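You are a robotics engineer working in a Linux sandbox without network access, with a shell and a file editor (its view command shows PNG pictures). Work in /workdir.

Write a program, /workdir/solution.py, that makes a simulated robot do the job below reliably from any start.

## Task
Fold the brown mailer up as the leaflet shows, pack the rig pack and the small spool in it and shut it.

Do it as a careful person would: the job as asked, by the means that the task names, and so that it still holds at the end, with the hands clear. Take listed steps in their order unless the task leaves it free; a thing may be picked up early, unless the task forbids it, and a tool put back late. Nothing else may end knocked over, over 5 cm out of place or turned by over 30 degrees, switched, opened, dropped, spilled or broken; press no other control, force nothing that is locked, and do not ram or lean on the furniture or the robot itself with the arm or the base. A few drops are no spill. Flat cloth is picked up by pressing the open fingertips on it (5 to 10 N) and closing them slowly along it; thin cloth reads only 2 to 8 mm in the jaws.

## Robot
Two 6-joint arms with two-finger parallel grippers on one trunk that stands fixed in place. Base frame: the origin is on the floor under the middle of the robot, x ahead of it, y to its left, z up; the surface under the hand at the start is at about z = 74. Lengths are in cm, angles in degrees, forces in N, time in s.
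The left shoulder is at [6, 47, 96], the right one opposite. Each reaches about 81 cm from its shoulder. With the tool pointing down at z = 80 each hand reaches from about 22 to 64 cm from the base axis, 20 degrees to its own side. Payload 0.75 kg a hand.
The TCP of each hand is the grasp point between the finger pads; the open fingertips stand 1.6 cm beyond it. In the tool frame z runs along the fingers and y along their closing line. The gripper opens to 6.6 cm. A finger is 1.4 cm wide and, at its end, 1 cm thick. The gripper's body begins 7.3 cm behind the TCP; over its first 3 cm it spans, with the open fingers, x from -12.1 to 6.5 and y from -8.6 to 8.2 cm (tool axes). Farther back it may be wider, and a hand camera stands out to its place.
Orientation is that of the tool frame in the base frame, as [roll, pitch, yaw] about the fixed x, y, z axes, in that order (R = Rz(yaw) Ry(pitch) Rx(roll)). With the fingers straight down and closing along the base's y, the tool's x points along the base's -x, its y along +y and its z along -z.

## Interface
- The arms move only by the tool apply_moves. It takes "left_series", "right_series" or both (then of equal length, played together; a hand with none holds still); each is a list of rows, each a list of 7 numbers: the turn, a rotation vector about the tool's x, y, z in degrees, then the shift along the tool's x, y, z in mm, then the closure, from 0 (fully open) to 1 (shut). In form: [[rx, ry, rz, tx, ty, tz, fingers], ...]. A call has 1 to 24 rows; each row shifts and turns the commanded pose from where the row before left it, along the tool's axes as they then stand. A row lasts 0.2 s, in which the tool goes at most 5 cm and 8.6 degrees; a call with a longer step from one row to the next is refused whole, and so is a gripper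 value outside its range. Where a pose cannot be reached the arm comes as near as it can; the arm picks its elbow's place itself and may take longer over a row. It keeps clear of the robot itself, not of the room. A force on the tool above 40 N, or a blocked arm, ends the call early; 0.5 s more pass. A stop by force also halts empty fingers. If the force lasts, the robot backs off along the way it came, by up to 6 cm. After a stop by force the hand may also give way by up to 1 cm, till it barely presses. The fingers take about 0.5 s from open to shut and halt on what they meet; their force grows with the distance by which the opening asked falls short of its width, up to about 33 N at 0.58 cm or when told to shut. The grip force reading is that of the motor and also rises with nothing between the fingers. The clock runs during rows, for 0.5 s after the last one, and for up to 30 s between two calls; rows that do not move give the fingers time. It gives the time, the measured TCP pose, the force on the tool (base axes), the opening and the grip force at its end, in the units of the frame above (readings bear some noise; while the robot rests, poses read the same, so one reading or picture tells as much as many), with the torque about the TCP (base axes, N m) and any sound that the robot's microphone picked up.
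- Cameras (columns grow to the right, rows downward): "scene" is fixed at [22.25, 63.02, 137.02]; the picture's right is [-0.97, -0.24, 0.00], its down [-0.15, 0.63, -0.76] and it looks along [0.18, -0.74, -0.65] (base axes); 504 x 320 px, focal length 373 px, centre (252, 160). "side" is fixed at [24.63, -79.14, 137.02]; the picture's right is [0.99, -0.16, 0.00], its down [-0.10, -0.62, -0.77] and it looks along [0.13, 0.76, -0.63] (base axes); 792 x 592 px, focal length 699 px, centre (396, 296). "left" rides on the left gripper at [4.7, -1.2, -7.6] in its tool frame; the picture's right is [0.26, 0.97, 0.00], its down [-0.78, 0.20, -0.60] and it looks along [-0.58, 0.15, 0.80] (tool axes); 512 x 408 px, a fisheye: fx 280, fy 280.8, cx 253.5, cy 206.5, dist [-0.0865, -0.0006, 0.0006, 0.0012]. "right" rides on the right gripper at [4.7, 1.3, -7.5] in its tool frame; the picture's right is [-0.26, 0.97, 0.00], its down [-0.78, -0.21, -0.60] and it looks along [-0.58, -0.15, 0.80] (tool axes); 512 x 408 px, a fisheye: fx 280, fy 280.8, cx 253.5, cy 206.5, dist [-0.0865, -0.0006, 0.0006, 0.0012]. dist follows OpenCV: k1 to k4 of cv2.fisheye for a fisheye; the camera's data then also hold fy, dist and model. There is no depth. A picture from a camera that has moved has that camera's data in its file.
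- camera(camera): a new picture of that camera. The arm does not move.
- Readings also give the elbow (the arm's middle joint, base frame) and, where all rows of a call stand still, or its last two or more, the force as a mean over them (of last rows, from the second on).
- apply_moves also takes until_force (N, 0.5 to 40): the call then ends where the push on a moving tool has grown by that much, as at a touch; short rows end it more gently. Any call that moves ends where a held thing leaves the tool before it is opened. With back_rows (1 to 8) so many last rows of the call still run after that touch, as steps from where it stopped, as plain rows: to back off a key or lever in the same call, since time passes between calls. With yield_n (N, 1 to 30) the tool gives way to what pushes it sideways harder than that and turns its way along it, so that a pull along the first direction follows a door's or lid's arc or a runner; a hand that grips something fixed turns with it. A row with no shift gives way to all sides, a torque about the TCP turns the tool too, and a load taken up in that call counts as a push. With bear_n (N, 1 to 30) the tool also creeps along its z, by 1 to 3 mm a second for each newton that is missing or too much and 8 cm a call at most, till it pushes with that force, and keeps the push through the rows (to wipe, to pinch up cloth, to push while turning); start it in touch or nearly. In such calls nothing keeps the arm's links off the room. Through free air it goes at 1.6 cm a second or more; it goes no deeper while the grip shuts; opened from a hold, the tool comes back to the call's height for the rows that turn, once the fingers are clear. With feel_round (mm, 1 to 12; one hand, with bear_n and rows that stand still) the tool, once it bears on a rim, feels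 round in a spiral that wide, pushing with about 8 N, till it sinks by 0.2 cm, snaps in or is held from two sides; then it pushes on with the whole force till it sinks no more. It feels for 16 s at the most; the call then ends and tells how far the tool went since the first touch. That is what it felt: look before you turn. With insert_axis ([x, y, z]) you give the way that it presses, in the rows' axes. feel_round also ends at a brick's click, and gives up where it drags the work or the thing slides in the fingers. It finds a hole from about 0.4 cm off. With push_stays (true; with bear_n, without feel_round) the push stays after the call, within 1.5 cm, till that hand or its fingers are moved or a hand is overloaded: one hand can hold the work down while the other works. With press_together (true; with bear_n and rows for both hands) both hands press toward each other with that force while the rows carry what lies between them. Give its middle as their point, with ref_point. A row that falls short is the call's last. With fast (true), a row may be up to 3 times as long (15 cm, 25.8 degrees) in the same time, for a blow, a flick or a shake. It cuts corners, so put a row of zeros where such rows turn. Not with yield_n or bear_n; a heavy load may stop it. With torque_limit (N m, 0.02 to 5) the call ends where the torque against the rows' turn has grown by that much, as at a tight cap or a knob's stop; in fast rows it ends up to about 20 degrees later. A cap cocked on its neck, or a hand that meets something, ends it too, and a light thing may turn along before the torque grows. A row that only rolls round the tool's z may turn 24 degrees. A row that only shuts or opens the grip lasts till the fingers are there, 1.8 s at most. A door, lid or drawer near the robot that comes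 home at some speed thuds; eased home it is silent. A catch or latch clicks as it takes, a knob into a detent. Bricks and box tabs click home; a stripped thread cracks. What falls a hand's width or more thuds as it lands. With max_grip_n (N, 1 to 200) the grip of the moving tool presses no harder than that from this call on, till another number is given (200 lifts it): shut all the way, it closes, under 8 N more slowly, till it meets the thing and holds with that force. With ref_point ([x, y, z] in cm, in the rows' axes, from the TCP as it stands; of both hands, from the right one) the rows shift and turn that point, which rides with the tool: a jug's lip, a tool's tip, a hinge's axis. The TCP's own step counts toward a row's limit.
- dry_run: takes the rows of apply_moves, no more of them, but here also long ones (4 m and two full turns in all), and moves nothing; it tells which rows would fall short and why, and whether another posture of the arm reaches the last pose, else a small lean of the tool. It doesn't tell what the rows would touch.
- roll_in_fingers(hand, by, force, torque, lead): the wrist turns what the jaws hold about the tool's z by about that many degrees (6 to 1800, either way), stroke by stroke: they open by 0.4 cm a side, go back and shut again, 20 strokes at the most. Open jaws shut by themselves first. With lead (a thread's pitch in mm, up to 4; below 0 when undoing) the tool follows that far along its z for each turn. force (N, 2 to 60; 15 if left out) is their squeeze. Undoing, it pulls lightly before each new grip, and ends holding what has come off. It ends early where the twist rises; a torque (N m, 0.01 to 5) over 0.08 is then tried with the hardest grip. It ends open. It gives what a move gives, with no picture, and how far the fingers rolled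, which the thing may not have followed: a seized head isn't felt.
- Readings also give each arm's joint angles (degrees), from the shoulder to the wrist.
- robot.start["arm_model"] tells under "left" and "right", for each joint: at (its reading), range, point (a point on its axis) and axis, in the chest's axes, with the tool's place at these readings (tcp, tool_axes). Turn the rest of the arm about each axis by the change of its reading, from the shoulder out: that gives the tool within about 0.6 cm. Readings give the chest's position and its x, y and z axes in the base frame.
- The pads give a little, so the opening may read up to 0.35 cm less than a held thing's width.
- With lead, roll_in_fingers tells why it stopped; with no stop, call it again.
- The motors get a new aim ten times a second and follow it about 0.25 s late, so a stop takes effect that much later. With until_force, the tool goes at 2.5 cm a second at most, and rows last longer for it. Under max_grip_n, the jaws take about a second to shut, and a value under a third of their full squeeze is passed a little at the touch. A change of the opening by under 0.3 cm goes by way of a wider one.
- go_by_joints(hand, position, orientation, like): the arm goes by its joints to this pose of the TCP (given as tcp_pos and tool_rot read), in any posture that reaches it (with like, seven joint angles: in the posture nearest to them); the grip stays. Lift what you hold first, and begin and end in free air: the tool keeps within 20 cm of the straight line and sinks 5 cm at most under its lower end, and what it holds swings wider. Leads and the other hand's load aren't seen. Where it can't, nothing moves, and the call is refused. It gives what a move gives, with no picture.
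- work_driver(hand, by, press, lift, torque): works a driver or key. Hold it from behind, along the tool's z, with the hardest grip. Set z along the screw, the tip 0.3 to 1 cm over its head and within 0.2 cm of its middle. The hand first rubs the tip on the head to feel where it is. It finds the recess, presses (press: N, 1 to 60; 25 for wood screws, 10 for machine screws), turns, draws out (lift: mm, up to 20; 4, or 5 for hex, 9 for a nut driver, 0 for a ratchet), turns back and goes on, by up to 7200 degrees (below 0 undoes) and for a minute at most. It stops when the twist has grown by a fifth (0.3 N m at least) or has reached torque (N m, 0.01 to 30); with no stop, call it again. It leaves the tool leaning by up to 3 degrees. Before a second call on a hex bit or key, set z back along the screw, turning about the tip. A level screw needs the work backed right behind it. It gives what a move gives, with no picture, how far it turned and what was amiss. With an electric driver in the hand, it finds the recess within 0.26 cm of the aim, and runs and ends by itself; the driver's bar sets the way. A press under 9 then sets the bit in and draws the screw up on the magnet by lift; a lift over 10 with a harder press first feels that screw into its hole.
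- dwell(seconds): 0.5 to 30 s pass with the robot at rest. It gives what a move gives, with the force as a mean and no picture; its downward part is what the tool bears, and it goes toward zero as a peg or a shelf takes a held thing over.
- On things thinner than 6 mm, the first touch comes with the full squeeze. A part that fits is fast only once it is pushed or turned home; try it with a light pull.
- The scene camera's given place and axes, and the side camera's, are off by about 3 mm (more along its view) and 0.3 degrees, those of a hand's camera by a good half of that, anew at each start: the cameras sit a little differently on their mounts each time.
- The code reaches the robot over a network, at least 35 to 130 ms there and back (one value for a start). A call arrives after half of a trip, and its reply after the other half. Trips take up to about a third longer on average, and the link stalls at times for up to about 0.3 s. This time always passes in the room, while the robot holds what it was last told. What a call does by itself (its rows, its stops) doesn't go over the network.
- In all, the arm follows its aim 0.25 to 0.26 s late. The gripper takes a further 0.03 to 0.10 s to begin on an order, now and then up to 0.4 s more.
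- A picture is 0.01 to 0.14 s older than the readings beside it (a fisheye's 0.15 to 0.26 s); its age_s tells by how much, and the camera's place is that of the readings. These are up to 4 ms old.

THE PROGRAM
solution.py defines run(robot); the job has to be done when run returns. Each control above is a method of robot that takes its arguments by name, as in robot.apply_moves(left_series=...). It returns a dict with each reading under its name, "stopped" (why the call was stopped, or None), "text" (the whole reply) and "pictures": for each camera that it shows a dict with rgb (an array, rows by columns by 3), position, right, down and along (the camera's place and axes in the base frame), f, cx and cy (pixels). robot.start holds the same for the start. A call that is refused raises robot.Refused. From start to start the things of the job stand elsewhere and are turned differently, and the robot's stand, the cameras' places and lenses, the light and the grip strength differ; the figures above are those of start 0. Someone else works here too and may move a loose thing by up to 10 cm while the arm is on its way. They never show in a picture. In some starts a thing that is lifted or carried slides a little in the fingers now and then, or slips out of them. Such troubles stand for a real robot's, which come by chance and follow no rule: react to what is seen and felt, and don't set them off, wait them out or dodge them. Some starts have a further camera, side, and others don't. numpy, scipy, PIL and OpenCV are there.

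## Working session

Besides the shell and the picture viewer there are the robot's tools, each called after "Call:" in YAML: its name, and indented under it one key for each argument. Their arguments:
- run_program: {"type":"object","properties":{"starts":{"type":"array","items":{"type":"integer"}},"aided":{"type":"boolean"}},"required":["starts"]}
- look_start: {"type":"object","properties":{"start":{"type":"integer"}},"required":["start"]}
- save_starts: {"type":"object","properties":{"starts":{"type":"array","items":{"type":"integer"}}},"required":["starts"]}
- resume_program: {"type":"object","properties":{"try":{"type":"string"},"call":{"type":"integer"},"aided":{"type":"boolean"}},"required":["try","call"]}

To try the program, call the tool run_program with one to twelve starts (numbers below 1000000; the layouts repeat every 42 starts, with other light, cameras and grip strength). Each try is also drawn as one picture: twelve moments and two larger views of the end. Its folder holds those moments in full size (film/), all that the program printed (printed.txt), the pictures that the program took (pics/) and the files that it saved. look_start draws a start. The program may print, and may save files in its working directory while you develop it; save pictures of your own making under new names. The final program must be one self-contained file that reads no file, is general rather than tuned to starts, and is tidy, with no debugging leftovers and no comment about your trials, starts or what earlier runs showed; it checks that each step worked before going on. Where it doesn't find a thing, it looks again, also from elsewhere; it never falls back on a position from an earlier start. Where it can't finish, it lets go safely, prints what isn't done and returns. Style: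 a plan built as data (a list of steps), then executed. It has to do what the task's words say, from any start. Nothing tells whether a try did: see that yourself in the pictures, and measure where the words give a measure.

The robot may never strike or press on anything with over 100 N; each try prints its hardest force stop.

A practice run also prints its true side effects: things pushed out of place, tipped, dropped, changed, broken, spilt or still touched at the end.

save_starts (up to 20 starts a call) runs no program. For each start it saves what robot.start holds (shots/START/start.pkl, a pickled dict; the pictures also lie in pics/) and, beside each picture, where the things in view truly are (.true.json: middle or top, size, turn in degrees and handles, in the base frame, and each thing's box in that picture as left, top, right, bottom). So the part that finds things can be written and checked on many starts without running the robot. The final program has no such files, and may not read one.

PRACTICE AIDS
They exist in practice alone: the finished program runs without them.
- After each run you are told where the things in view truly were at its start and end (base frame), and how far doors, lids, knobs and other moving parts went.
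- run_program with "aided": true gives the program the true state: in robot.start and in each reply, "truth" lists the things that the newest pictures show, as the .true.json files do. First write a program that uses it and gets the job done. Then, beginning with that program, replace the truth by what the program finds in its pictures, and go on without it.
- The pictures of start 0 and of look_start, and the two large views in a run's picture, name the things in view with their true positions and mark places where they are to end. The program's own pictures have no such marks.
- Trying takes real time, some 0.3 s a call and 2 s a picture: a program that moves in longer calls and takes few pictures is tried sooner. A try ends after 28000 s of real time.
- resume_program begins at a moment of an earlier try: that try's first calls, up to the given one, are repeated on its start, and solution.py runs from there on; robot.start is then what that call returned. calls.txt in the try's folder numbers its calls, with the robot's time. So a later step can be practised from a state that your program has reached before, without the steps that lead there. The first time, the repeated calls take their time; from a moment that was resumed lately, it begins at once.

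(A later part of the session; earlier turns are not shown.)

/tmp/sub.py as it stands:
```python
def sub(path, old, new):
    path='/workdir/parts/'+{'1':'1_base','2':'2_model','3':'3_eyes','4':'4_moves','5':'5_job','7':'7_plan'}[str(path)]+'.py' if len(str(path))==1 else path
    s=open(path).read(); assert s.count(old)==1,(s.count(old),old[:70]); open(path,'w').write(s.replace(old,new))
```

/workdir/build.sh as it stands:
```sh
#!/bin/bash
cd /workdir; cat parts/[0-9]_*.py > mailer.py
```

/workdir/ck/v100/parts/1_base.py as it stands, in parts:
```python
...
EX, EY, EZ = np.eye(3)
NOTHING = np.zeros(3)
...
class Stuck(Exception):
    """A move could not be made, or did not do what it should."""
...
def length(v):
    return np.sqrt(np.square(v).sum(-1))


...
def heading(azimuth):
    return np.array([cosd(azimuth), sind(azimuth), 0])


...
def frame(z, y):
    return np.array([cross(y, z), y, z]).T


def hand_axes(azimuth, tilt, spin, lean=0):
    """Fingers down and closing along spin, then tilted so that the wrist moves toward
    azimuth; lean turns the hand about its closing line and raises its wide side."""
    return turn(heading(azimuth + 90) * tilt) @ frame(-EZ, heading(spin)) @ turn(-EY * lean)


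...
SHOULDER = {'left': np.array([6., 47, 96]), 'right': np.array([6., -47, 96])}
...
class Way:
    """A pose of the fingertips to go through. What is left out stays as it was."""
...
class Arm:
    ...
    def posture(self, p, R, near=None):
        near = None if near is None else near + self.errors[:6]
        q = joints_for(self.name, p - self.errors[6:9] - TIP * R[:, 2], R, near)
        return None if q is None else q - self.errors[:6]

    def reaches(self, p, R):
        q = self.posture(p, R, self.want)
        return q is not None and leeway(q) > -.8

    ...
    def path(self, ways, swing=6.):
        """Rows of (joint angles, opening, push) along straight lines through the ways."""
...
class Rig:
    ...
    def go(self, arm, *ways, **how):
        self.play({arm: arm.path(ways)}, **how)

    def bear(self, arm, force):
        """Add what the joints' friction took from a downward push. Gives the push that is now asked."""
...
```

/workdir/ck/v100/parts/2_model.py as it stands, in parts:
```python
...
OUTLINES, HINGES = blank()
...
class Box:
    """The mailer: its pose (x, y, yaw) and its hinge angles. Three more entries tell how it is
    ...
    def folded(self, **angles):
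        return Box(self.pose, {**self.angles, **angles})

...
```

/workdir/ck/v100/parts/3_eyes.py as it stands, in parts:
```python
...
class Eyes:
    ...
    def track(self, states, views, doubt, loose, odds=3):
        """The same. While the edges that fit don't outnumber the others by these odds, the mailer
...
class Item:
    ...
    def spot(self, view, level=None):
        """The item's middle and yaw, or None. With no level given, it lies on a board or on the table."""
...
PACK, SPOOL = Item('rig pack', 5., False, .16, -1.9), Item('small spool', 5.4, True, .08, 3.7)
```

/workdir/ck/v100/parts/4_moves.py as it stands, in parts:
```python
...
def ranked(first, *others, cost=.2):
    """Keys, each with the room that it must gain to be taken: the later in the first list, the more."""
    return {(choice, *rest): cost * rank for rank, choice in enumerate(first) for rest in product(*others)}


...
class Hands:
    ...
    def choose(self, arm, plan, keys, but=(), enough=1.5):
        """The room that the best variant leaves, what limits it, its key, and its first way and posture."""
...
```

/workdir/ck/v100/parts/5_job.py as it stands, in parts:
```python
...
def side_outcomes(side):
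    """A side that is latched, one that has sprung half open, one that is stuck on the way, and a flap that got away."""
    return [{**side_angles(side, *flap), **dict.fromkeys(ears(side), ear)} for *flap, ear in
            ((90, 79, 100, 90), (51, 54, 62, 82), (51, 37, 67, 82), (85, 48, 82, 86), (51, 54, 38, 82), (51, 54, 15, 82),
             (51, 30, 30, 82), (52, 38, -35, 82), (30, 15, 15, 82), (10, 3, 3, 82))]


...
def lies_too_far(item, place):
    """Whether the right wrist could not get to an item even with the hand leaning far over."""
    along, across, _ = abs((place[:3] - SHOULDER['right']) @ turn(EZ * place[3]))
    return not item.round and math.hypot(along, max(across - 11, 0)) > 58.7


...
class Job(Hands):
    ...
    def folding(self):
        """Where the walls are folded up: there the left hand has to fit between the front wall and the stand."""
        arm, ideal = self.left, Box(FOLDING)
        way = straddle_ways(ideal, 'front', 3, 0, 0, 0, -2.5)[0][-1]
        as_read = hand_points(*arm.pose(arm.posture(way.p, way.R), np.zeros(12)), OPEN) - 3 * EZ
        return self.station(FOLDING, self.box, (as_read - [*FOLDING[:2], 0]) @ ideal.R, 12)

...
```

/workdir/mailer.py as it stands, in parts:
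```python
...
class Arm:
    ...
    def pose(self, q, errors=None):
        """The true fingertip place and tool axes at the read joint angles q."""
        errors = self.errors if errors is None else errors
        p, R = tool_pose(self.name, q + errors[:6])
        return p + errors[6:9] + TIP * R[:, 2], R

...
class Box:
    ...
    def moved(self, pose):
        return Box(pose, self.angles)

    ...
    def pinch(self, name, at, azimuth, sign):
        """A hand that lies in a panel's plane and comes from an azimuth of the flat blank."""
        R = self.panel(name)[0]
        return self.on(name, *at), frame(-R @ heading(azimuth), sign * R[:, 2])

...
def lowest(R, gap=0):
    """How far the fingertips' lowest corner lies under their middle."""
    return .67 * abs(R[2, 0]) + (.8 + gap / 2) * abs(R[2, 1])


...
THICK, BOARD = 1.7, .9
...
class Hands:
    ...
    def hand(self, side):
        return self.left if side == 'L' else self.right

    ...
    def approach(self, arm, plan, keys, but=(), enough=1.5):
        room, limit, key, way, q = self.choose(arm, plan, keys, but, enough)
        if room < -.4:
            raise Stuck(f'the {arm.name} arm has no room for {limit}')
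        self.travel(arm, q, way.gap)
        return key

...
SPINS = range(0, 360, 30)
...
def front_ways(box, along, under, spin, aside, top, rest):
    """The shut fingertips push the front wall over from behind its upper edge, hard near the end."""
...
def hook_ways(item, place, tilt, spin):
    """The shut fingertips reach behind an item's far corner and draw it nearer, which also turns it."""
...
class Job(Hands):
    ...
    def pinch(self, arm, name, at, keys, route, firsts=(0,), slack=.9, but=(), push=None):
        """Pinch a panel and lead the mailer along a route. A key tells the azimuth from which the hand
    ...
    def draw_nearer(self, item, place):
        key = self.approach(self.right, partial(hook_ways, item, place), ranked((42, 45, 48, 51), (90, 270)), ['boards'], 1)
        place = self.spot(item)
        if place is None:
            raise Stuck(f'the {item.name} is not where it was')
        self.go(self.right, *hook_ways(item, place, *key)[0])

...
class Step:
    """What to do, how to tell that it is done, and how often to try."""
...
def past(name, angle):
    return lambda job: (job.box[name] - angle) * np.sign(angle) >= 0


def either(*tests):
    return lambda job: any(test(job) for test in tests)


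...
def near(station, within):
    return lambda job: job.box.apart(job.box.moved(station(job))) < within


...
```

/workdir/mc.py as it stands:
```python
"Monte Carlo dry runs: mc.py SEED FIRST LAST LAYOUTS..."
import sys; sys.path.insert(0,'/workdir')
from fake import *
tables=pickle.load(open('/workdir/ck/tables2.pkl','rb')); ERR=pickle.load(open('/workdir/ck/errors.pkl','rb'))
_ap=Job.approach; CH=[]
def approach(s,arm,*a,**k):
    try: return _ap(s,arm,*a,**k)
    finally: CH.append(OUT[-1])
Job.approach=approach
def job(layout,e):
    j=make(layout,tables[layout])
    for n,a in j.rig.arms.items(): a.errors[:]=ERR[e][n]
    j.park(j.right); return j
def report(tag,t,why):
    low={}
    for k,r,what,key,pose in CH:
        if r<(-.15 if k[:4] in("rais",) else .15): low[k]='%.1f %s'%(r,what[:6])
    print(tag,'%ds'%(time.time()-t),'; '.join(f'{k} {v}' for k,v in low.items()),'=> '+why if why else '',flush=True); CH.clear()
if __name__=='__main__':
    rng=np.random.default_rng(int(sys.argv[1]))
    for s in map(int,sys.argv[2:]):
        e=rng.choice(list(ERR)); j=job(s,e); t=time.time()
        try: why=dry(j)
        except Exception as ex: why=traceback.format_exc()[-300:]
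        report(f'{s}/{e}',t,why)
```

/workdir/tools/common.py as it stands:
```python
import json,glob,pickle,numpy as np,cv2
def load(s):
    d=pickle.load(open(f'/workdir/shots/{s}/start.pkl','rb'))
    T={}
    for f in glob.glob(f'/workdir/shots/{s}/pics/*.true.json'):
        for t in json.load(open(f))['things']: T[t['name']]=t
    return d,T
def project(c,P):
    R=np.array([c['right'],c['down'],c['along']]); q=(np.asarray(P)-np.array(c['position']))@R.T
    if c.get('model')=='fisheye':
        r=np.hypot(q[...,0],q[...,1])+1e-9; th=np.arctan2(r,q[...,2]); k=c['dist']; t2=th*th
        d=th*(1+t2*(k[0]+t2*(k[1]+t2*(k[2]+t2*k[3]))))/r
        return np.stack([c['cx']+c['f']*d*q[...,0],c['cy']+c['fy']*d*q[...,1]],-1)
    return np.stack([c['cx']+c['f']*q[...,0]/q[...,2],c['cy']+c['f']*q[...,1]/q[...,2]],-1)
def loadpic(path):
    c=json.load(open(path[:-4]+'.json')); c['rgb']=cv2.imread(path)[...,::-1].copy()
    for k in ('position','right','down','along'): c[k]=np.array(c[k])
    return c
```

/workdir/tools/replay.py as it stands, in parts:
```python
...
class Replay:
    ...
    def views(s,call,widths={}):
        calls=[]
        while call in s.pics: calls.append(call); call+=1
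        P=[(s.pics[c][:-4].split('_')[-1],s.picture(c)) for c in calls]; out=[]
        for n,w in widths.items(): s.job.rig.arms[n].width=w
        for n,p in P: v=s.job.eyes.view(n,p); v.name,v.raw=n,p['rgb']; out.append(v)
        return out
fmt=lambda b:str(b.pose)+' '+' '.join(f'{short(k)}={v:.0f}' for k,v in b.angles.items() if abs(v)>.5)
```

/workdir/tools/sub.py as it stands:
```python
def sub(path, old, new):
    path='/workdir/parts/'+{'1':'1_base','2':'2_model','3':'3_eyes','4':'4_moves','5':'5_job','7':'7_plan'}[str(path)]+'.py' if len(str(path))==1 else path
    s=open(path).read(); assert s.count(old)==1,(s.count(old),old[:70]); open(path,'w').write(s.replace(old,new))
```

View /workdir/view/b.png

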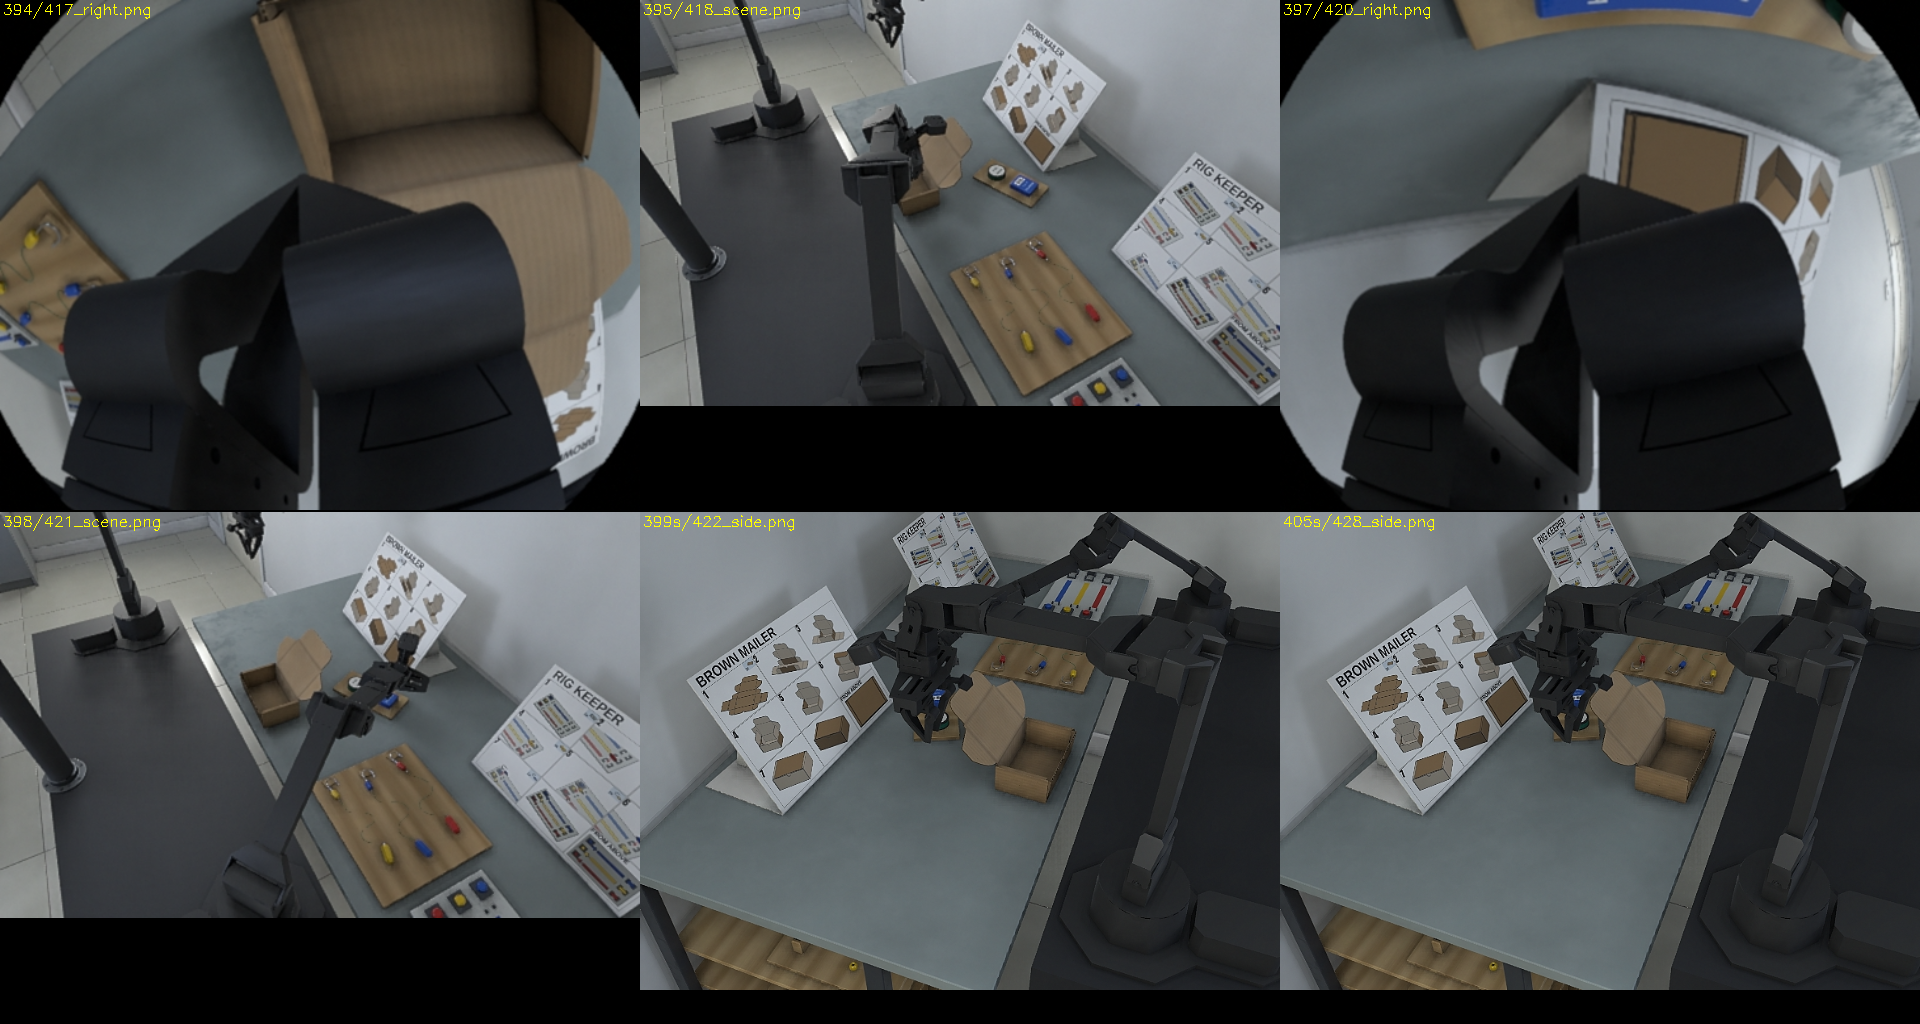

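View /workdir/view/a.png

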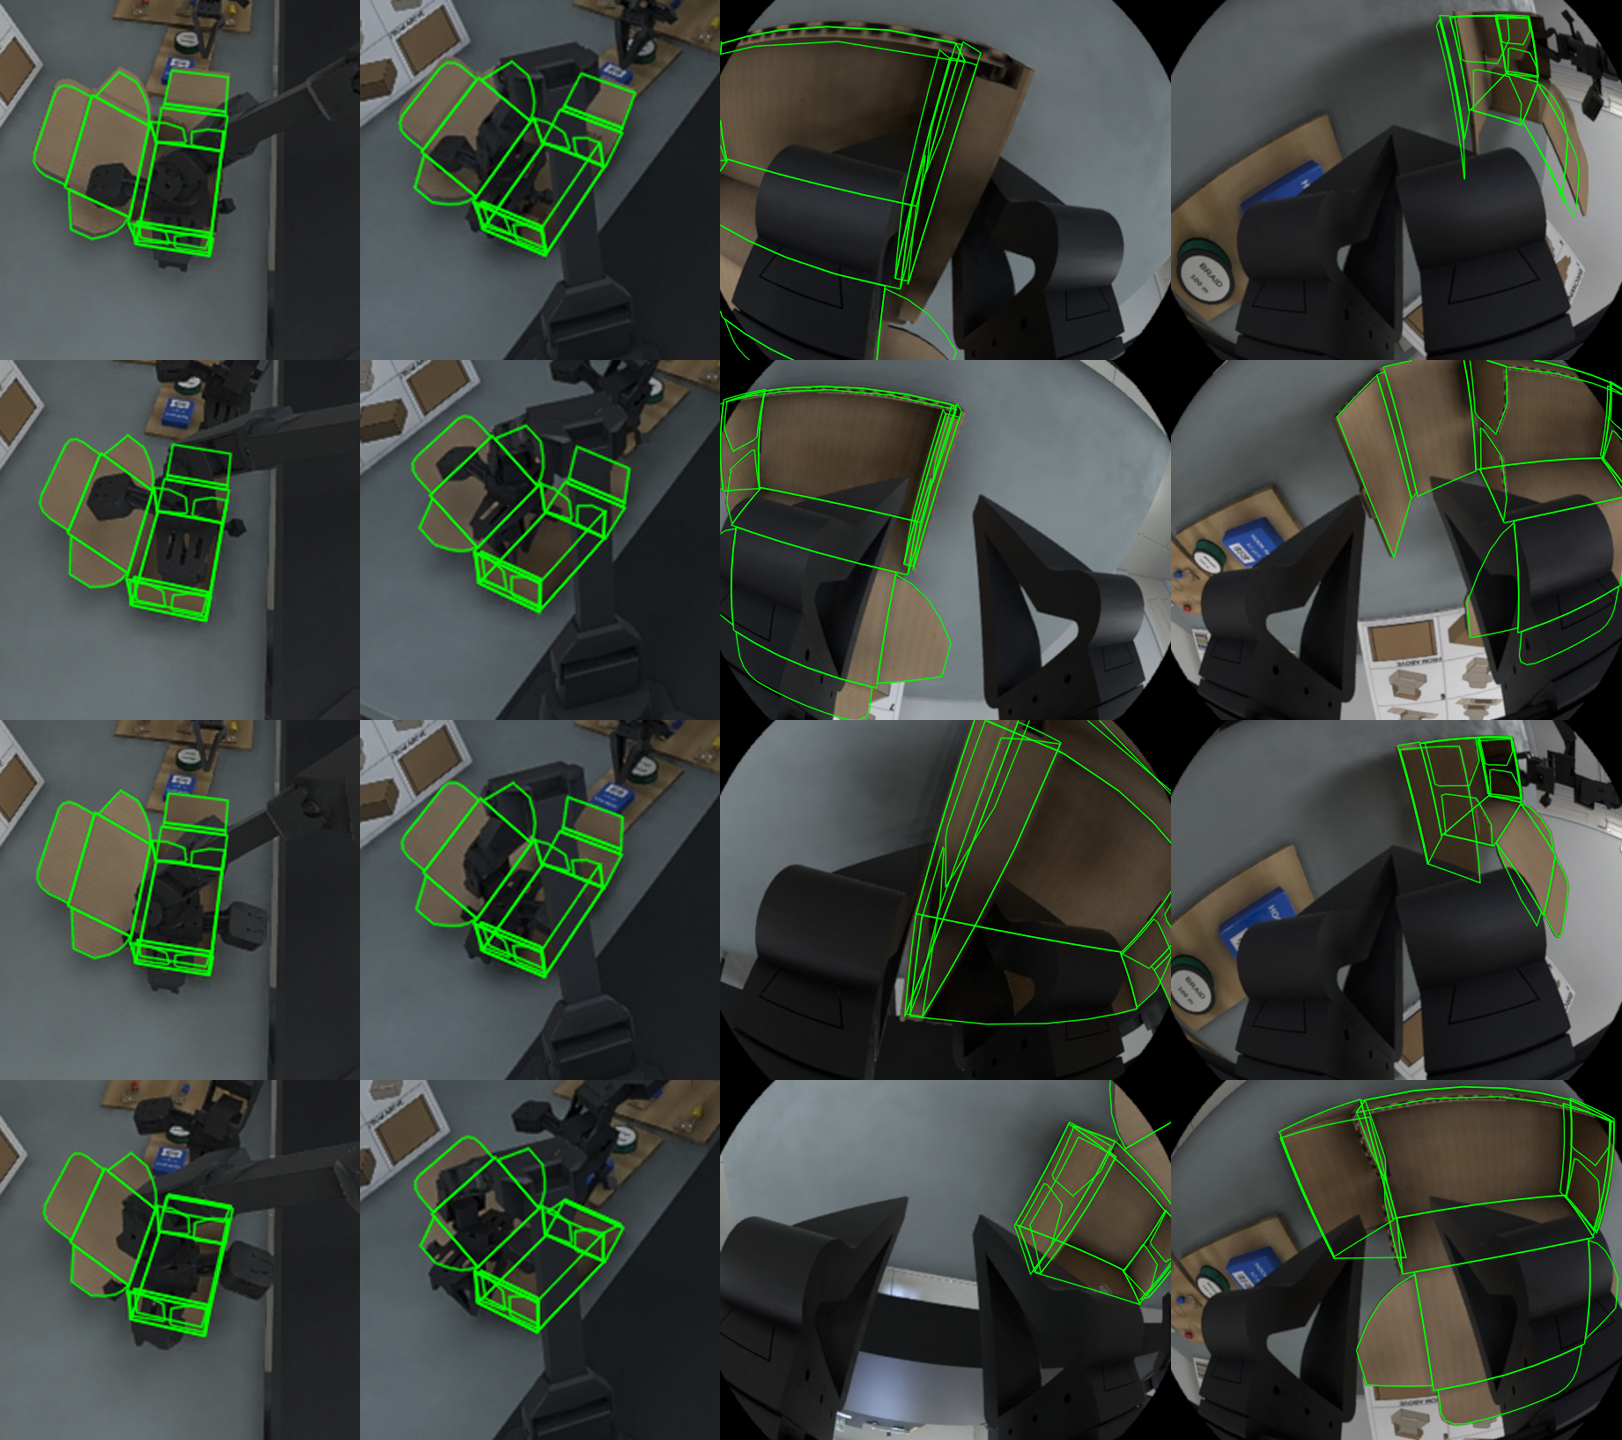

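```bash
cd /workdir; export OMP_NUM_THREADS=1; grep -n "def reaches" -A6 parts/*.py
cat > /tmp/r148.py <<'E'
import sys; sys.path[:0]=['/workdir','/workdir/tools']
from replay import *
import time, pickle
np.set_printoptions(precision=1,suppress=True,linewidth=200)
for s in sys.argv[1:]:
    run=f'101_start{s}'; r=Replay(run); e=r.job.eyes
    P=[l.split() for l in open(f'runs/{run}/printed.txt')]; C=[l.split() for l in open(f'runs/{run}/calls.txt')]
    i=[k for k,l in enumerate(P) if l[2:4]==['crease','front']][-1]; t0,t1=float(P[i][0]),float(P[i+1][0])
    firsts=[int(c[0]) for a,c in zip(C,C[1:]) if c[3]=='camera' and a[3]!='camera' and t0<float(c[1])<t1+.5]
    b=Box(r.job.folding(),dict(front=28,back_earL=44))
    for n,call in enumerate(firsts):
        V=r.views(call,dict(left=0,right=0))
        if call==firsts[-1]: b=b.folded(front=86,front_earL=-14,front_earR=-14)
        f=e.track([b],V,{'x':1,'y':1,'yaw':3,'front':8,'back_earL':3,'front_earL':3,'front_earR':3},list(HINGES),6); b=f.box
        print(s,call,fmt(b),f.right,f.wrong,r.job.folding(),flush=True)
E
cat > /tmp/r142.py <<'E'
import sys; sys.path[:0]=['/workdir','/workdir/tools']
from replay import *
import time
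np.set_printoptions(precision=1,suppress=True,linewidth=200)
r=Replay('101_start142'); j=r.job
for call in(394,407):
    print([ (v.name,PACK.spot(v),SPOOL.spot(v)) for v in r.views(call,dict(right=0))[:7]])
j.box=Box((31,9.5,-92),dict(front=87,back=88,lid=-46,wingR=22,**side_outcomes('L')[0],**side_outcomes('R')[0]))
j.left.want=j.left.q=j.left.posture(np.array([41,40,102.]),frame(-EZ,EY))
j.right.want=j.right.q=j.right.posture(np.array([41,-40,102.]),frame(-EZ,EY))
for x,y in((58,-5.6),(59.1,-5.6),(59.8,-5.6),(61,-5.6),(62,-4)):
    place=np.array([x,y,75.75,30]); out=[]
    for t in (42,45,48,51,54,57,60,64):
        c=j.choose(j.right,partial(hook_ways,PACK,place),ranked((t,),(90,270)),['boards'],1); out.append('%d:%.1f%s'%(t,c[0],c[1][4:7]))
    print(x,y,lies_too_far(PACK,place),out,flush=True)
E
(timeout 100 python /tmp/r142.py > /tmp/o142.txt 2>&1 &) ; timeout 100 python /tmp/r148.py 148 141 151; cat /tmp/o142.txt
```

```text
parts/1_base.py:196:    def reaches(self, p, R):
parts/1_base.py-197-        q = self.posture(p, R, self.want)
parts/1_base.py-198-        return q is not None and leeway(q) > -.8
parts/1_base.py-199-
parts/1_base.py-200-    def higher(self, q, rise):
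parts/1_base.py-201-        """The same wrist angles with the wrist higher, drawn in where the arm would be stretched."""
parts/1_base.py-202-        _, points, R = chain(self.name, q)
148 146 [ 37.   18.6 -81.1] front=31 beL=43 feL=-1 feR=-1 241.0 7.0 [ 36.  19. -82.]
148 154 [ 37.   18.6 -81. ] front=32 beL=43 feL=-3 320.0 7.0 [ 36.  19. -82.]
148 161 [ 39.5  19.2 -89.4] front=80 beL=43 feL=-3 feR=-2 331.0 7.0 [ 36.  19. -82.]
141 113 [ 38.   18.3 -80.6] front=38 beL=42 427.0 15.0 [ 36.  19. -82.]
141 120 [ 38.1  18.3 -80.6] front=38 beL=42 508.0 39.0 [ 36.  19. -82.]
141 127 [ 38.   18.3 -80.6] front=87 beL=42 feL=-14 feR=-15 542.0 33.0 [ 36.  19. -82.]
151 115 [ 38.9  18.5 -81.9] front=34 beL=40 feL=-2 feR=-1 410.0 12.0 [ 36.  19. -82.]
151 122 [ 38.9  18.5 -81.8] front=34 beL=40 feL=-2 feR=1 470.0 28.0 [ 36.  19. -82.]
151 129 [ 38.9  18.6 -82. ] front=88 beL=40 feL=-15 feR=-17 593.0 22.0 [ 36.  19. -82.]
[('right', None, None), ('scene', array([60. , -5.8, 75.8, 91.2]), array([56. ,  2.8, 75.8, -0.1]))]
[('right', array([61.3, -4.8, 74.8, 25. ]), None), ('scene', array([60.4, -6.3, 75.8, 99.3]), None), ('side', None, None), ('right', array([61.4, -4.8, 74.8, 24.3]), None), ('right', array([61.4, -4.8, 74.8, 23.9]), None), ('scene', array([60.4, -6.2, 75.8, 99.3]), None), ('side', None, None)]
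58 -5.6 True ['42:0.1joi', '45:0.5joi', '48:0.6thi', '51:0.2joi', '54:-99.0joi', '57:-99.0joi', '60:-99.0joi', '64:-99.0joi']
59.1 -5.6 True ['42:-99.0joi', '45:-99.0joi', '48:0.2joi', '51:0.0thi', '54:-99.0joi', '57:-99.0joi', '60:-99.0joi', '64:-99.0joi']
59.8 -5.6 True ['42:-99.0joi', '45:-99.0joi', '48:-99.0joi', '51:-0.0thi', '54:-99.0joi', '57:-99.0joi', '60:-99.0joi', '64:-99.0joi']
61 -5.6 True ['42:-99.0joi', '45:-99.0joi', '48:-99.0joi', '51:-99.0joi', '54:-99.0joi', '57:-99.0joi', '60:-99.0joi', '64:-99.0joi']
62 -4 True ['42:-99.0joi', '45:-99.0joi', '48:-99.0joi', '51:-99.0joi', '54:-99.0joi', '57:-99.0joi', '60:-99.0joi', '64:-99.0joi']
```

```bash
cd /workdir; export OMP_NUM_THREADS=1; grep -n "def bear" -A22 parts/1_base.py; grep -n "class Way" -A16 parts/1_base.py
cat > /tmp/e.py <<'E'
from sub import sub
sub(5,"sprung = outer > 30 and top + inner > 60","sprung = top + inner > (60 if outer > 30 else 45)")
sub(5,"""def pack_ways(box, item""",'''def scrape_ways(place, tilt, spin):
    """The shut fingertips press on an item's near half and take it along."""
    home = SHOULDER['right'] - place[:3]
    azimuth = math.degrees(math.atan2(home[1], home[0]))
    R = hand_axes(azimuth, tilt, azimuth + spin)
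    p = place[:3] + .5 * heading(azimuth) + (THICK / 2 + lowest(R)) * EZ
    end = p + 4.5 * heading(azimuth)
    return ([Way(p + 5 * EZ, R, 0), Way(p + .8 * EZ), Way(p, push=-5 * EZ, rows=2)],
            [Way(end, step=1), Way(end + .5 * EZ, push=NOTHING), Way(end + 7 * EZ)])


def pack_ways(box, item''')
sub(5,"""        key = self.approach(self.right, partial(hook_ways, item, place), ranked((42, 45, 48, 51), (90, 270)), ['boards'], 1)
        place = self.spot(item)
        if place is None:
            raise Stuck(f'the {item.name} is not where it was')
        self.go(self.right, *hook_ways(item, place, *key)[0])
""",'''        """Hook an item, or scrape it along where even its far corner is out of reach. The hand may hide it by then."""
        arm, keys = self.right, ranked((42, 45, 48, 51), (90, 270))
        hooks = self.choose(arm, partial(hook_ways, item, place), keys, ['boards'], 1)[0] > .1
        plan = partial(hook_ways, item) if hooks else scrape_ways
        key = self.approach(arm, partial(plan, place), keys, ['boards'], 1)
        seen = self.spot(item)
        if seen is not None and length(seen[:2] - place[:2]) > 3:
            raise Stuck(f'the {item.name} is not where it was')
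        down, *along = plan(seen if hooks and seen is not None else place, *key)
        self.go(arm, *down)
        if along:
            self.rig.bear(arm, 5)
            self.go(arm, *along[0])
''')
sub(5,"""                  front_earL=-14, front_earR=-14)
""","""                  front_earL=-14, front_earR=-14)
        self.sweeps['front'] += 1
""")
sub(5,"front_ways(self.box, -3.5, 4, spin, 0, 97, 82), product(SPINS), 1, 88)","""front_ways(self.box, -3.5, 4, spin, 0, 97 + 5 * self.attempt, 82),
                  product(SPINS), 1 + 2 * self.attempt, 88)""")
sub(7,"""def has_corner(job):""",'''def front_is_creased(job):
    """A wall that springs back too far is creased once more."""
    return job.box['front'] > (83 if job.sweeps['front'] == 1 else 77)


def back_is_at_hand(job):
    poses = (job.box.pinch('back', (7.2, 8.6), 33, sign) for sign in (1, -1))
    return near(Job.boxing, 2.5 if job.round else 6)(job) and any(job.right.reaches(*pose) for pose in poses)


def has_corner(job):''')
sub(7,"Step(Job.crease_front, past('front', 78), tries=1)","Step(Job.crease_front, front_is_creased, tries=1)")
sub(7,"either(near(Job.boxing, 6), past('back_earL', 30)), tries=1, needed=False)","either(back_is_at_hand, past('back_earL', 30)), tries=1, needed=False)")
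sub(7,"Step(Job.right_front, past('front', 84)),","Step(Job.right_front, past('front', 84), needed=False),")
E
PYTHONPATH=tools:$PYTHONPATH python /tmp/e.py && ./build.sh
cat >> /tmp/r142.py <<'E'
E
cat > /tmp/t.py <<'E'
import sys; sys.path[:0]=['/workdir','/workdir/tools']
from replay import *
import mailer
np.set_printoptions(precision=1,suppress=True,linewidth=200)
r=Replay('101_start142'); j=r.job
j.box=Box((31,9.5,-92),dict(front=87,back=88,lid=-46,wingR=22,**side_outcomes('L')[0],**side_outcomes('R')[0]))
j.left.want=j.left.q=j.left.posture(np.array([41,40,102.]),frame(-EZ,EY))
j.right.want=j.right.q=j.right.posture(np.array([41,-40,102.]),frame(-EZ,EY))
for x,y in((59.1,-5.6),(61,-5.6),(62,-4),(64,-4)):
    place=np.array([x,y,75.75,30]); out=[]
    for t in (36,42,45,48,51):
        c=j.choose(j.right,partial(mailer.scrape_ways,place),ranked((t,),(90,270)),['boards'],1); out.append('%d:%.1f%s'%(t,c[0],c[1][4:7]))
    print(x,y,out,flush=True)
j.box=Box((37.5,15.6,-86),dict(front=83,back=75,back_earL=2,front_earL=-14,front_earR=-14))
for yaw in(-86,-90,-94,-98,-102,-110,-118):
    print(yaw,[any(j.right.reaches(*j.box.moved((x,y,yaw)).pinch('back',(7.2,8.6),33,s)) for s in(1,-1)) for x,y in((37.5,15.6),(35,17),(35,13),(39,20),(33,20))])
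E
(python mc.py 3 26 > /tmp/m1.txt 2>&1 &); timeout 100 python /tmp/t.py; sleep 5; tail -5 /tmp/m1.txt
```

```text
351:    def bear(self, arm, force):
352-        """Add what the joints' friction took from a downward push. Gives the push that is now asked."""
353-        missing = min(force - arm.force[2], 11)
354-        if missing > 1:
355-            self.go(arm, Way(push=arm.push - missing * EZ, rows=2))
356-        return -arm.push[2]
357-
358-
148:class Way:
149-    """A pose of the fingertips to go through. What is left out stays as it was."""
150-    p: np.ndarray = None
151-    R: np.ndarray = None
152-    gap: float = None
153-    push: np.ndarray = None
154-    rows: int = 1
155-    step: float = 3.
156-    box: 'Box' = None       # the mailer as it will be by then
157-    touch: float = 6.5      # so much of the fingers may touch it
158-    shun: tuple = ()        # but not these panels
159-
160-
161-class Arm:
162-    """One arm: what it reads, what it was told, and how it strays from both."""
163-    DOUBT = np.array([2, 1, 1, 4, 4, 4, .7, .7, .7, .18, .18, .18])
164-
59.1 -5.6 ['36:1.0joi', '42:-99.0joi', '45:-99.0joi', '48:-99.0joi', '51:-99.0joi']
61 -5.6 ['36:1.0joi', '42:-99.0joi', '45:-99.0joi', '48:-99.0joi', '51:-99.0joi']
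62 -4 ['36:1.0joi', '42:0.6joi', '45:-99.0joi', '48:-99.0joi', '51:-99.0joi']
64 -4 ['36:-99.0joi', '42:0.8joi', '45:0.2joi', '48:-99.0joi', '51:-99.0joi']
-86 [True, True, True, False, True]
-90 [True, True, True, False, True]
-94 [True, True, True, False, True]
-98 [True, True, True, True, True]
-102 [True, True, True, True, True]
-110 [True, True, True, True, True]
-118 [True, True, True, True, True]
26/84 20s  
```

```bash
cd /workdir; export OMP_NUM_THREADS=1
cat > /tmp/e.py <<'E'
from sub import sub
sub(5,"""        arm, keys = self.right, ranked((42, 45, 48, 51), (90, 270))
        hooks = self.choose(arm, partial(hook_ways, item, place), keys, ['boards'], 1)[0] > .1
""","""        arm, keys = self.right, ranked((42, 45, 48, 51, 37, 32), (90, 270), cost=.1)
        hooks = self.choose(arm, partial(hook_ways, item, place), keys, ['boards'], 1)[0] > .1
""")
sub(7,'''def back_is_at_hand(job):
    poses = (job.box.pinch('back', (7.2, 8.6), 33, sign) for sign in (1, -1))
    return near(Job.boxing, 2.5 if job.round else 6)(job) and any(job.right.reaches(*pose) for pose in poses)
''','''def back_is_at_hand(job):
    """Near enough to its place for the right hand. After a round that failed, it has to be nearer."""
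    return near(Job.boxing, 2.5 if job.round else 6)(job)
''')
E
PYTHONPATH=tools:$PYTHONPATH python /tmp/e.py && ./build.sh
cat > /tmp/t.py <<'E'
import sys; sys.path[:0]=['/workdir','/workdir/tools']
from replay import *
import mailer
np.set_printoptions(precision=1,suppress=True,linewidth=200)
r=Replay('101_start142'); j=r.job
j.box=Box((31,9.5,-92),dict(front=87,back=88,lid=-46,wingR=22,**side_outcomes('L')[0],**side_outcomes('R')[0]))
j.left.want=j.left.q=j.left.posture(np.array([41,40,102.]),frame(-EZ,EY))
j.right.want=j.right.q=j.right.posture(np.array([41,-40,102.]),frame(-EZ,EY))
log=[]
def go(arm,*ways,**k):
    rows=arm.path(ways); print('  go',len(ways),len(rows),ways[-1].p)
j.go=go; j.rig.bear=lambda *a:print('  bear'); j.spot=lambda item:None
def travel(arm,q,gap): arm.want=arm.q=q; print('  travel',arm.pose(q)[0])
j.travel=travel
for x,y in((58,-5.6),(59.8,-5.6),(61.3,-4.8),(63,-4)):
    print(x,y); j.draw_nearer(PACK,np.array([x,y,75.75,30]))
E
(python mc.py 3 28 16 > /tmp/m1.txt 2>&1 &); timeout 100 python /tmp/t.py; sleep 22; tail -5 /tmp/m1.txt; python -m pyflakes mailer.py 2>&1 | head; awk 'length>135' mailer.py | wc -l
```

```text
58 -5.6
  travel [64.2 -4.2 80.9]
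  go 5 18 [59.4 -8.7 82.9]
59.8 -5.6
  travel [59.4 -5.9 82. ]
  go 3 5 [59.4 -5.9 77. ]
  bear
  go 3 11 [55.8 -8.6 84. ]
61.3 -4.8
  travel [60.9 -5.1 82. ]
  go 3 5 [60.9 -5.1 77. ]
  bear
  go 3 11 [57.3 -7.8 84. ]
63 -4
  travel [62.6 -4.3 82. ]
  go 3 5 [62.6 -4.3 77. ]
  bear
  go 3 11 [59. -7. 84.]
28/84 16s close_left 0.1 things 
16/44 13s  
python3.13: No module named pyflakes
4
```

```bash
cd /workdir; cp mailer.py solution.py; mkdir -p ck/v102; cp -r parts ck/v102/; cp solution.py ck/v102/; python -c "import solution"
```

```text
(no output)
```

Call:
run_program:
  starts: [152,153,154,155,156,157,158,159,160,161,162,163]

```text
start 152: the program ran to its end; ended at 687 s after 460 calls; force stops 0; side effects: none; picture: runs/103_start152/film.png
truly, at the start (base frame, cm): brown mailer middle [33.0, 14.7, 74.1], turned -103.0 degrees; rig pack middle [44.6, -23.3, 75.7], turned -175.0 degrees; brown mailer inside top [33.4, 14.6, 74.3], turned -103.0 degrees; small spool middle [43.7, -14.0, 75.7], turned -175.0 degrees; brown mailer left back ear middle [43.1, 23.4, 74.1], turned to 0.0 degrees (shut 90.0, open 0.0); brown mailer left lid wing middle [50.8, 20.8, 74.1], turned to 0.0 degrees (shut 90.0, open 0.0); brown mailer left outer wall middle [35.6, 26.1, 74.1], turned to -0.0 degrees (shut 90.0, open 0.0); brown mailer left wall top middle [36.3, 29.3, 74.1], turned to -0.0 degrees (shut 90.0, open 0.0); brown mailer left inner wall middle [37.0, 32.4, 74.1], turned to -0.0 degrees (shut 90.0, open 0.0); brown mailer back wall middle [40.9, 12.9, 74.1], turned to -0.0 degrees (shut 90.0, open 0.0); brown mailer lid middle [48.6, 11.2, 74.1], turned to -0.0 degrees (shut 90.0, open 0.0); brown mailer left front ear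 middle [27.7, 26.9, 74.1], turned to -0.0 degrees (shut 90.0, open 0.0); brown mailer tuck flap middle [55.9, 9.5, 74.1], turned to -0.0 degrees (shut 90.0, open 0.0); brown mailer front wall middle [25.2, 16.4, 74.1], turned to 0.0 degrees (shut 90.0, open 0.0); brown mailer right inner wall middle [29.1, -3.0, 74.1], turned to -0.0 degrees (shut 90.0, open 0.0); order board middle [44.2, -18.8, 74.4], turned -175.0 degrees
truly, at the end (base frame, cm): brown mailer middle [31.3, 10.9, 74.1], turned -101.0 degrees; blue beaded hook middle [36.2, -37.6, 75.6], turned -96.0 degrees; red beaded hook middle [45.9, -36.2, 75.6], turned -76.0 degrees; blue rig braid middle [37.0, -47.8, 75.0]; red rig braid middle [45.8, -46.9, 75.0]; rig parts board middle [37.0, -47.5, 74.7], turned -90.0 degrees; yellow beaded hook middle [27.7, -35.8, 75.6], turned -82.0 degrees; yellow rig braid middle [29.0, -46.3, 75.0]; red lead weight middle [46.0, -55.7, 75.7], turned -95.0 degrees; brown mailer left wall top middle [32.9, 19.3, 79.9], turned to 92.3 degrees (shut 90.0, open 0.0); blue lead weight middle [37.0, -57.2, 75.7], turned -80.0 degrees; yellow lead weight middle [29.6, -54.7, 75.7], turned -104.0 degrees; brown mailer left back ear middle [35.9, 18.7, 77.1], turned to 89.4 degrees (shut 90.0, open 0.0); brown mailer left outer wall middle [32.9, 19.6, 77.1], turned to 89.5 degrees (shut 90.0, open 0.0); brown mailer left lid wing middle [33.2, 18.2, 77.7], turned to 94.2 degrees (shut 90.0, open 0.0); brown mailer left inner wall middle [32.8, 18.9, 77.1], turned to 87.0 degrees (shut 90.0, open 0.0)
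truly, parts that move: brown mailer left back ear turns from 90 (shut) to 0 (open) degrees: 0 at the start, -18.2 to 161.2 on the way, 89.4 at the end; brown mailer left lid wing turns from 90 (shut) to 0 (open) degrees: 0 at the start, -0.1 to 163.9 on the way, 94.2 at the end; brown mailer left outer wall turns from 90 (shut) to 0 (open) degrees: -0 at the start, -0 to 90.5 on the way, 89.5 at the end; brown mailer left wall top turns from 90 (shut) to 0 (open) degrees: -0 at the start, -0.1 to 98.4 on the way, 92.3 at the end; brown mailer left inner wall turns from 90 (shut) to 0 (open) degrees: -0 at the start, -0.1 to 110.4 on the way, 87 at the end; brown mailer back wall turns from 90 (shut) to 0 (open) degrees: -0 at the start, -0 to 133.2 on the way, 86 at the end; brown mailer lid turns from 90 (shut) to 0 (open) degrees: -0 at the start, -79.5 to 95.4 on the way, 95.4 at the end; brown mailer left front ear turns from 90 (shut) to 0 (open) degrees: -0 at the start, -35.5 to 142.4 on the way, 89.4 at the end
0 s: survey
67 s: drag
78 s: ratchet back earL
90 s: ratchet back earL
103 s: carry
117 s: ratchet front
132 s: ratchet front
144 s: ratchet front
156 s: crease front
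196 s: raise back
230 s: raise back
248 s: hold back
263 s: recline
279 s: fold ear back earL
299 s: fold ear front earL
317 s: fold ear front earL
333 s: right front
348 s: close left
372 s: seat L
380 s: tip up
402 s: fold ear back earR
430 s: fold ear front earR
446 s: fold ear front earR
464 s: close right
496 s: seat R
505 s: pack rig pack
537 s: pack small spool
561 s: hold lid
580 s: clasp lid
597 s: fold wing
612 s: curl tuck
635 s: prop
647 s: tuck in
666 s: press lid

start 153: the program ran to its end; ended at 225 s after 207 calls; force stops 0; side effects: none; picture: runs/103_start153/film.png
truly, at the start (base frame, cm): brown mailer middle [29.3, 11.7, 74.1], turned -13.0 degrees; rig pack middle [56.0, -13.4, 75.7], turned -137.0 degrees; brown mailer inside top [29.4, 12.1, 74.3], turned -13.0 degrees; small spool middle [49.6, -6.7, 75.7], turned -137.0 degrees; brown mailer right front ear middle [37.9, 1.5, 74.1], turned to -0.0 degrees (shut 90.0, open 0.0); brown mailer front wall middle [27.4, 3.9, 74.1], turned to 0.0 degrees (shut 90.0, open 0.0); brown mailer back wall middle [31.1, 19.6, 74.1], turned to -0.0 degrees (shut 90.0, open 0.0); brown mailer left outer wall middle [17.8, 14.5, 74.1], turned to -0.0 degrees (shut 90.0, open 0.0); brown mailer left front ear middle [17.0, 6.5, 74.1], turned to -0.0 degrees (shut 90.0, open 0.0); order board middle [53.0, -10.1, 74.4], turned -137.0 degrees; brown mailer left back ear middle [20.7, 21.9, 74.1], turned to 0.0 degrees (shut 90.0, open 0.0); brown mailer left wall top middle [14.7, 15.2, 74.1], turned to -0.0 degrees (shut 90.0, open 0.0); brown mailer right outer wall middle [40.7, 9.0, 74.1], turned to -0.0 degrees (shut 90.0, open 0.0); brown mailer right back ear middle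 [41.6, 16.9, 74.1], turned to 0.0 degrees (shut 90.0, open 0.0); brown mailer right wall top middle [43.8, 8.2, 74.1], turned to -0.0 degrees (shut 90.0, open 0.0); brown mailer lid middle [33.0, 27.2, 74.1], turned to -0.0 degrees (shut 90.0, open 0.0)
truly, at the end (base frame, cm): brown mailer middle [31.1, 11.5, 74.2], turned -17.0 degrees; rig pack middle [56.0, -13.4, 75.7], turned -137.0 degrees; brown mailer inside top [31.2, 11.8, 74.3], turned -17.0 degrees; small spool middle [49.6, -6.7, 75.7], turned -137.0 degrees; brown mailer tuck flap middle [37.9, 33.9, 74.2], turned to -0.0 degrees (shut 90.0, open 0.0); brown mailer lid middle [35.7, 26.7, 74.2], turned to 0.0 degrees (shut 90.0, open 0.0); mailer leaflet middle [63.5, 27.5, 87.3], turned -65.0 degrees; brown mailer right lid wing middle [45.1, 23.9, 74.2], turned to 0.0 degrees (shut 90.0, open 0.0); brown mailer left lid wing middle [26.3, 29.6, 74.2], turned to 0.3 degrees (shut 90.0, open 0.0); yellow beaded hook middle [59.1, -27.0, 75.6], turned -37.0 degrees; brown mailer back wall middle [33.4, 19.2, 74.1], turned to 0.0 degrees (shut 90.0, open 0.0); brown mailer right back ear middle [43.7, 15.9, 74.2], turned to 0.0 degrees (shut 90.0, open 0.0); brown mailer left back ear middle [23.1, 22.1, 74.2], turned to 0.0 degrees (shut 90.0, open 0.0); yellow rig braid middle [67.4, -33.4, 75.0]; blue beaded hook middle [66.3, -22.2, 75.6], turned -51.0 degrees; brown mailer right outer wall middle [42.3, 8.0, 74.2], turned to 0.0 degrees (shut 90.0, open 0.0)
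truly, parts that move: brown mailer right front ear turns from 90 (shut) to 0 (open) degrees: -0 at the start, -0 to -0 on the way, 0 at the end; brown mailer front wall turns from 90 (shut) to 0 (open) degrees: 0 at the start, 0 to 0.1 on the way, 0.1 at the end; brown mailer back wall turns from 90 (shut) to 0 (open) degrees: -0 at the start, -0 to -0 on the way, 0 at the end; brown mailer left outer wall turns from 90 (shut) to 0 (open) degrees: -0 at the start, -0 to 0.2 on the way, 0.1 at the end; brown mailer left front ear turns from 90 (shut) to 0 (open) degrees: -0 at the start, -0 to -0 on the way, 0 at the end; brown mailer left back ear turns from 90 (shut) to 0 (open) degrees: 0 at the start, 0 to 0 on the way, 0 at the end; brown mailer left wall top turns from 90 (shut) to 0 (open) degrees: -0 at the start, -0 to -0 on the way, -0 at the end; brown mailer right outer wall turns from 90 (shut) to 0 (open) degrees: -0 at the start, -0 to -0 on the way, 0 at the end
0 s: survey
73 s: drag
86 s: drag
96 s: drag
107 s: drag
118 s: ratchet back earL
Trying again: the left arm has no room for the stand.
118 s: ratchet back earL
Trying again: the left arm has no room for the stand.
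118 s: ratchet back earL
Trying again: the left arm has no room for the stand.
118 s: ratchet back earL
Trying again: the left arm has no room for the stand.
118 s: ratchet back earL
Trying again: the left arm has no room for the stand.
118 s: ratchet back earL
Trying again: the left arm has no room for the stand.
118 s: drag
134 s: drag
145 s: drag
157 s: drag
168 s: ratchet back earL
Trying again: the left arm has no room for the stand.
168 s: ratchet back earL
Trying again: the left arm has no room for the stand.
168 s: ratchet back earL
Trying again: the left arm has no room for the stand.
168 s: ratchet back earL
Trying again: the left arm has no room for the stand.
168 s: ratchet back earL
Trying again: the left arm has no room for the stand.
168 s: ratchet back earL
Trying again: the left arm has no room for the stand.
168 s: drag
185 s: drag
195 s: drag
206 s: drag
216 s: ratchet back earL
Trying again: the left arm has no room for the stand.
216 s: ratchet back earL
Trying again: the left arm has no room for the stand.
216 s: ratchet back earL
Trying again: the left arm has no room for the stand.
216 s: ratchet back earL
Trying again: the left arm has no room for the stand.
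216 s: ratchet back earL
Trying again: the left arm has no room for the stand.
216 s: ratchet back earL
Trying again: the left arm has no room for the stand.
Not done: raising an ear as a handle, folding the front wall up, folding the back wall up, closing the left side, closing the right side, packing the rig pack, packing the small spool, folding the wings and the tuck flap in and shutting the lid.

start 154: the program ran to its end; ended at 748 s after 494 calls; force stops 0; side effects: none; picture: runs/103_start154/film.png
truly, at the start (base frame, cm): brown mailer middle [32.5, 8.2, 74.1], turned -98.0 degrees; rig pack middle [38.2, -31.4, 75.7], turned -103.0 degrees; brown mailer inside top [32.9, 8.1, 74.3], turned -98.0 degrees; small spool middle [29.1, -29.3, 75.7], turned -103.0 degrees; red beaded hook middle [45.9, -46.2, 75.6], turned -76.0 degrees; blue beaded hook middle [36.2, -47.6, 75.6], turned -96.0 degrees; order board middle [33.8, -30.4, 74.4], turned -103.0 degrees; brown mailer front wall middle [24.5, 9.3, 74.1], turned to 0.0 degrees (shut 90.0, open 0.0); brown mailer right front ear middle [23.2, -1.4, 74.1], turned to -0.0 degrees (shut 90.0, open 0.0); brown mailer right outer wall middle [30.9, -3.5, 74.1], turned to -0.0 degrees (shut 90.0, open 0.0); red rig braid middle [45.8, -56.9, 75.0]; brown mailer back wall middle [40.5, 7.1, 74.1], turned to -0.0 degrees (shut 90.0, open 0.0); brown mailer right wall top middle [30.5, -6.7, 74.1], turned to -0.0 degrees (shut 90.0, open 0.0); brown mailer left front ear middle [26.1, 19.9, 74.1], turned to -0.0 degrees (shut 90.0, open 0.0); yellow beaded hook middle [27.7, -45.8, 75.6], turned -82.0 degrees; brown mailer right back ear middle [38.9, -3.5, 74.1], turned to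 0.0 degrees (shut 90.0, open 0.0)
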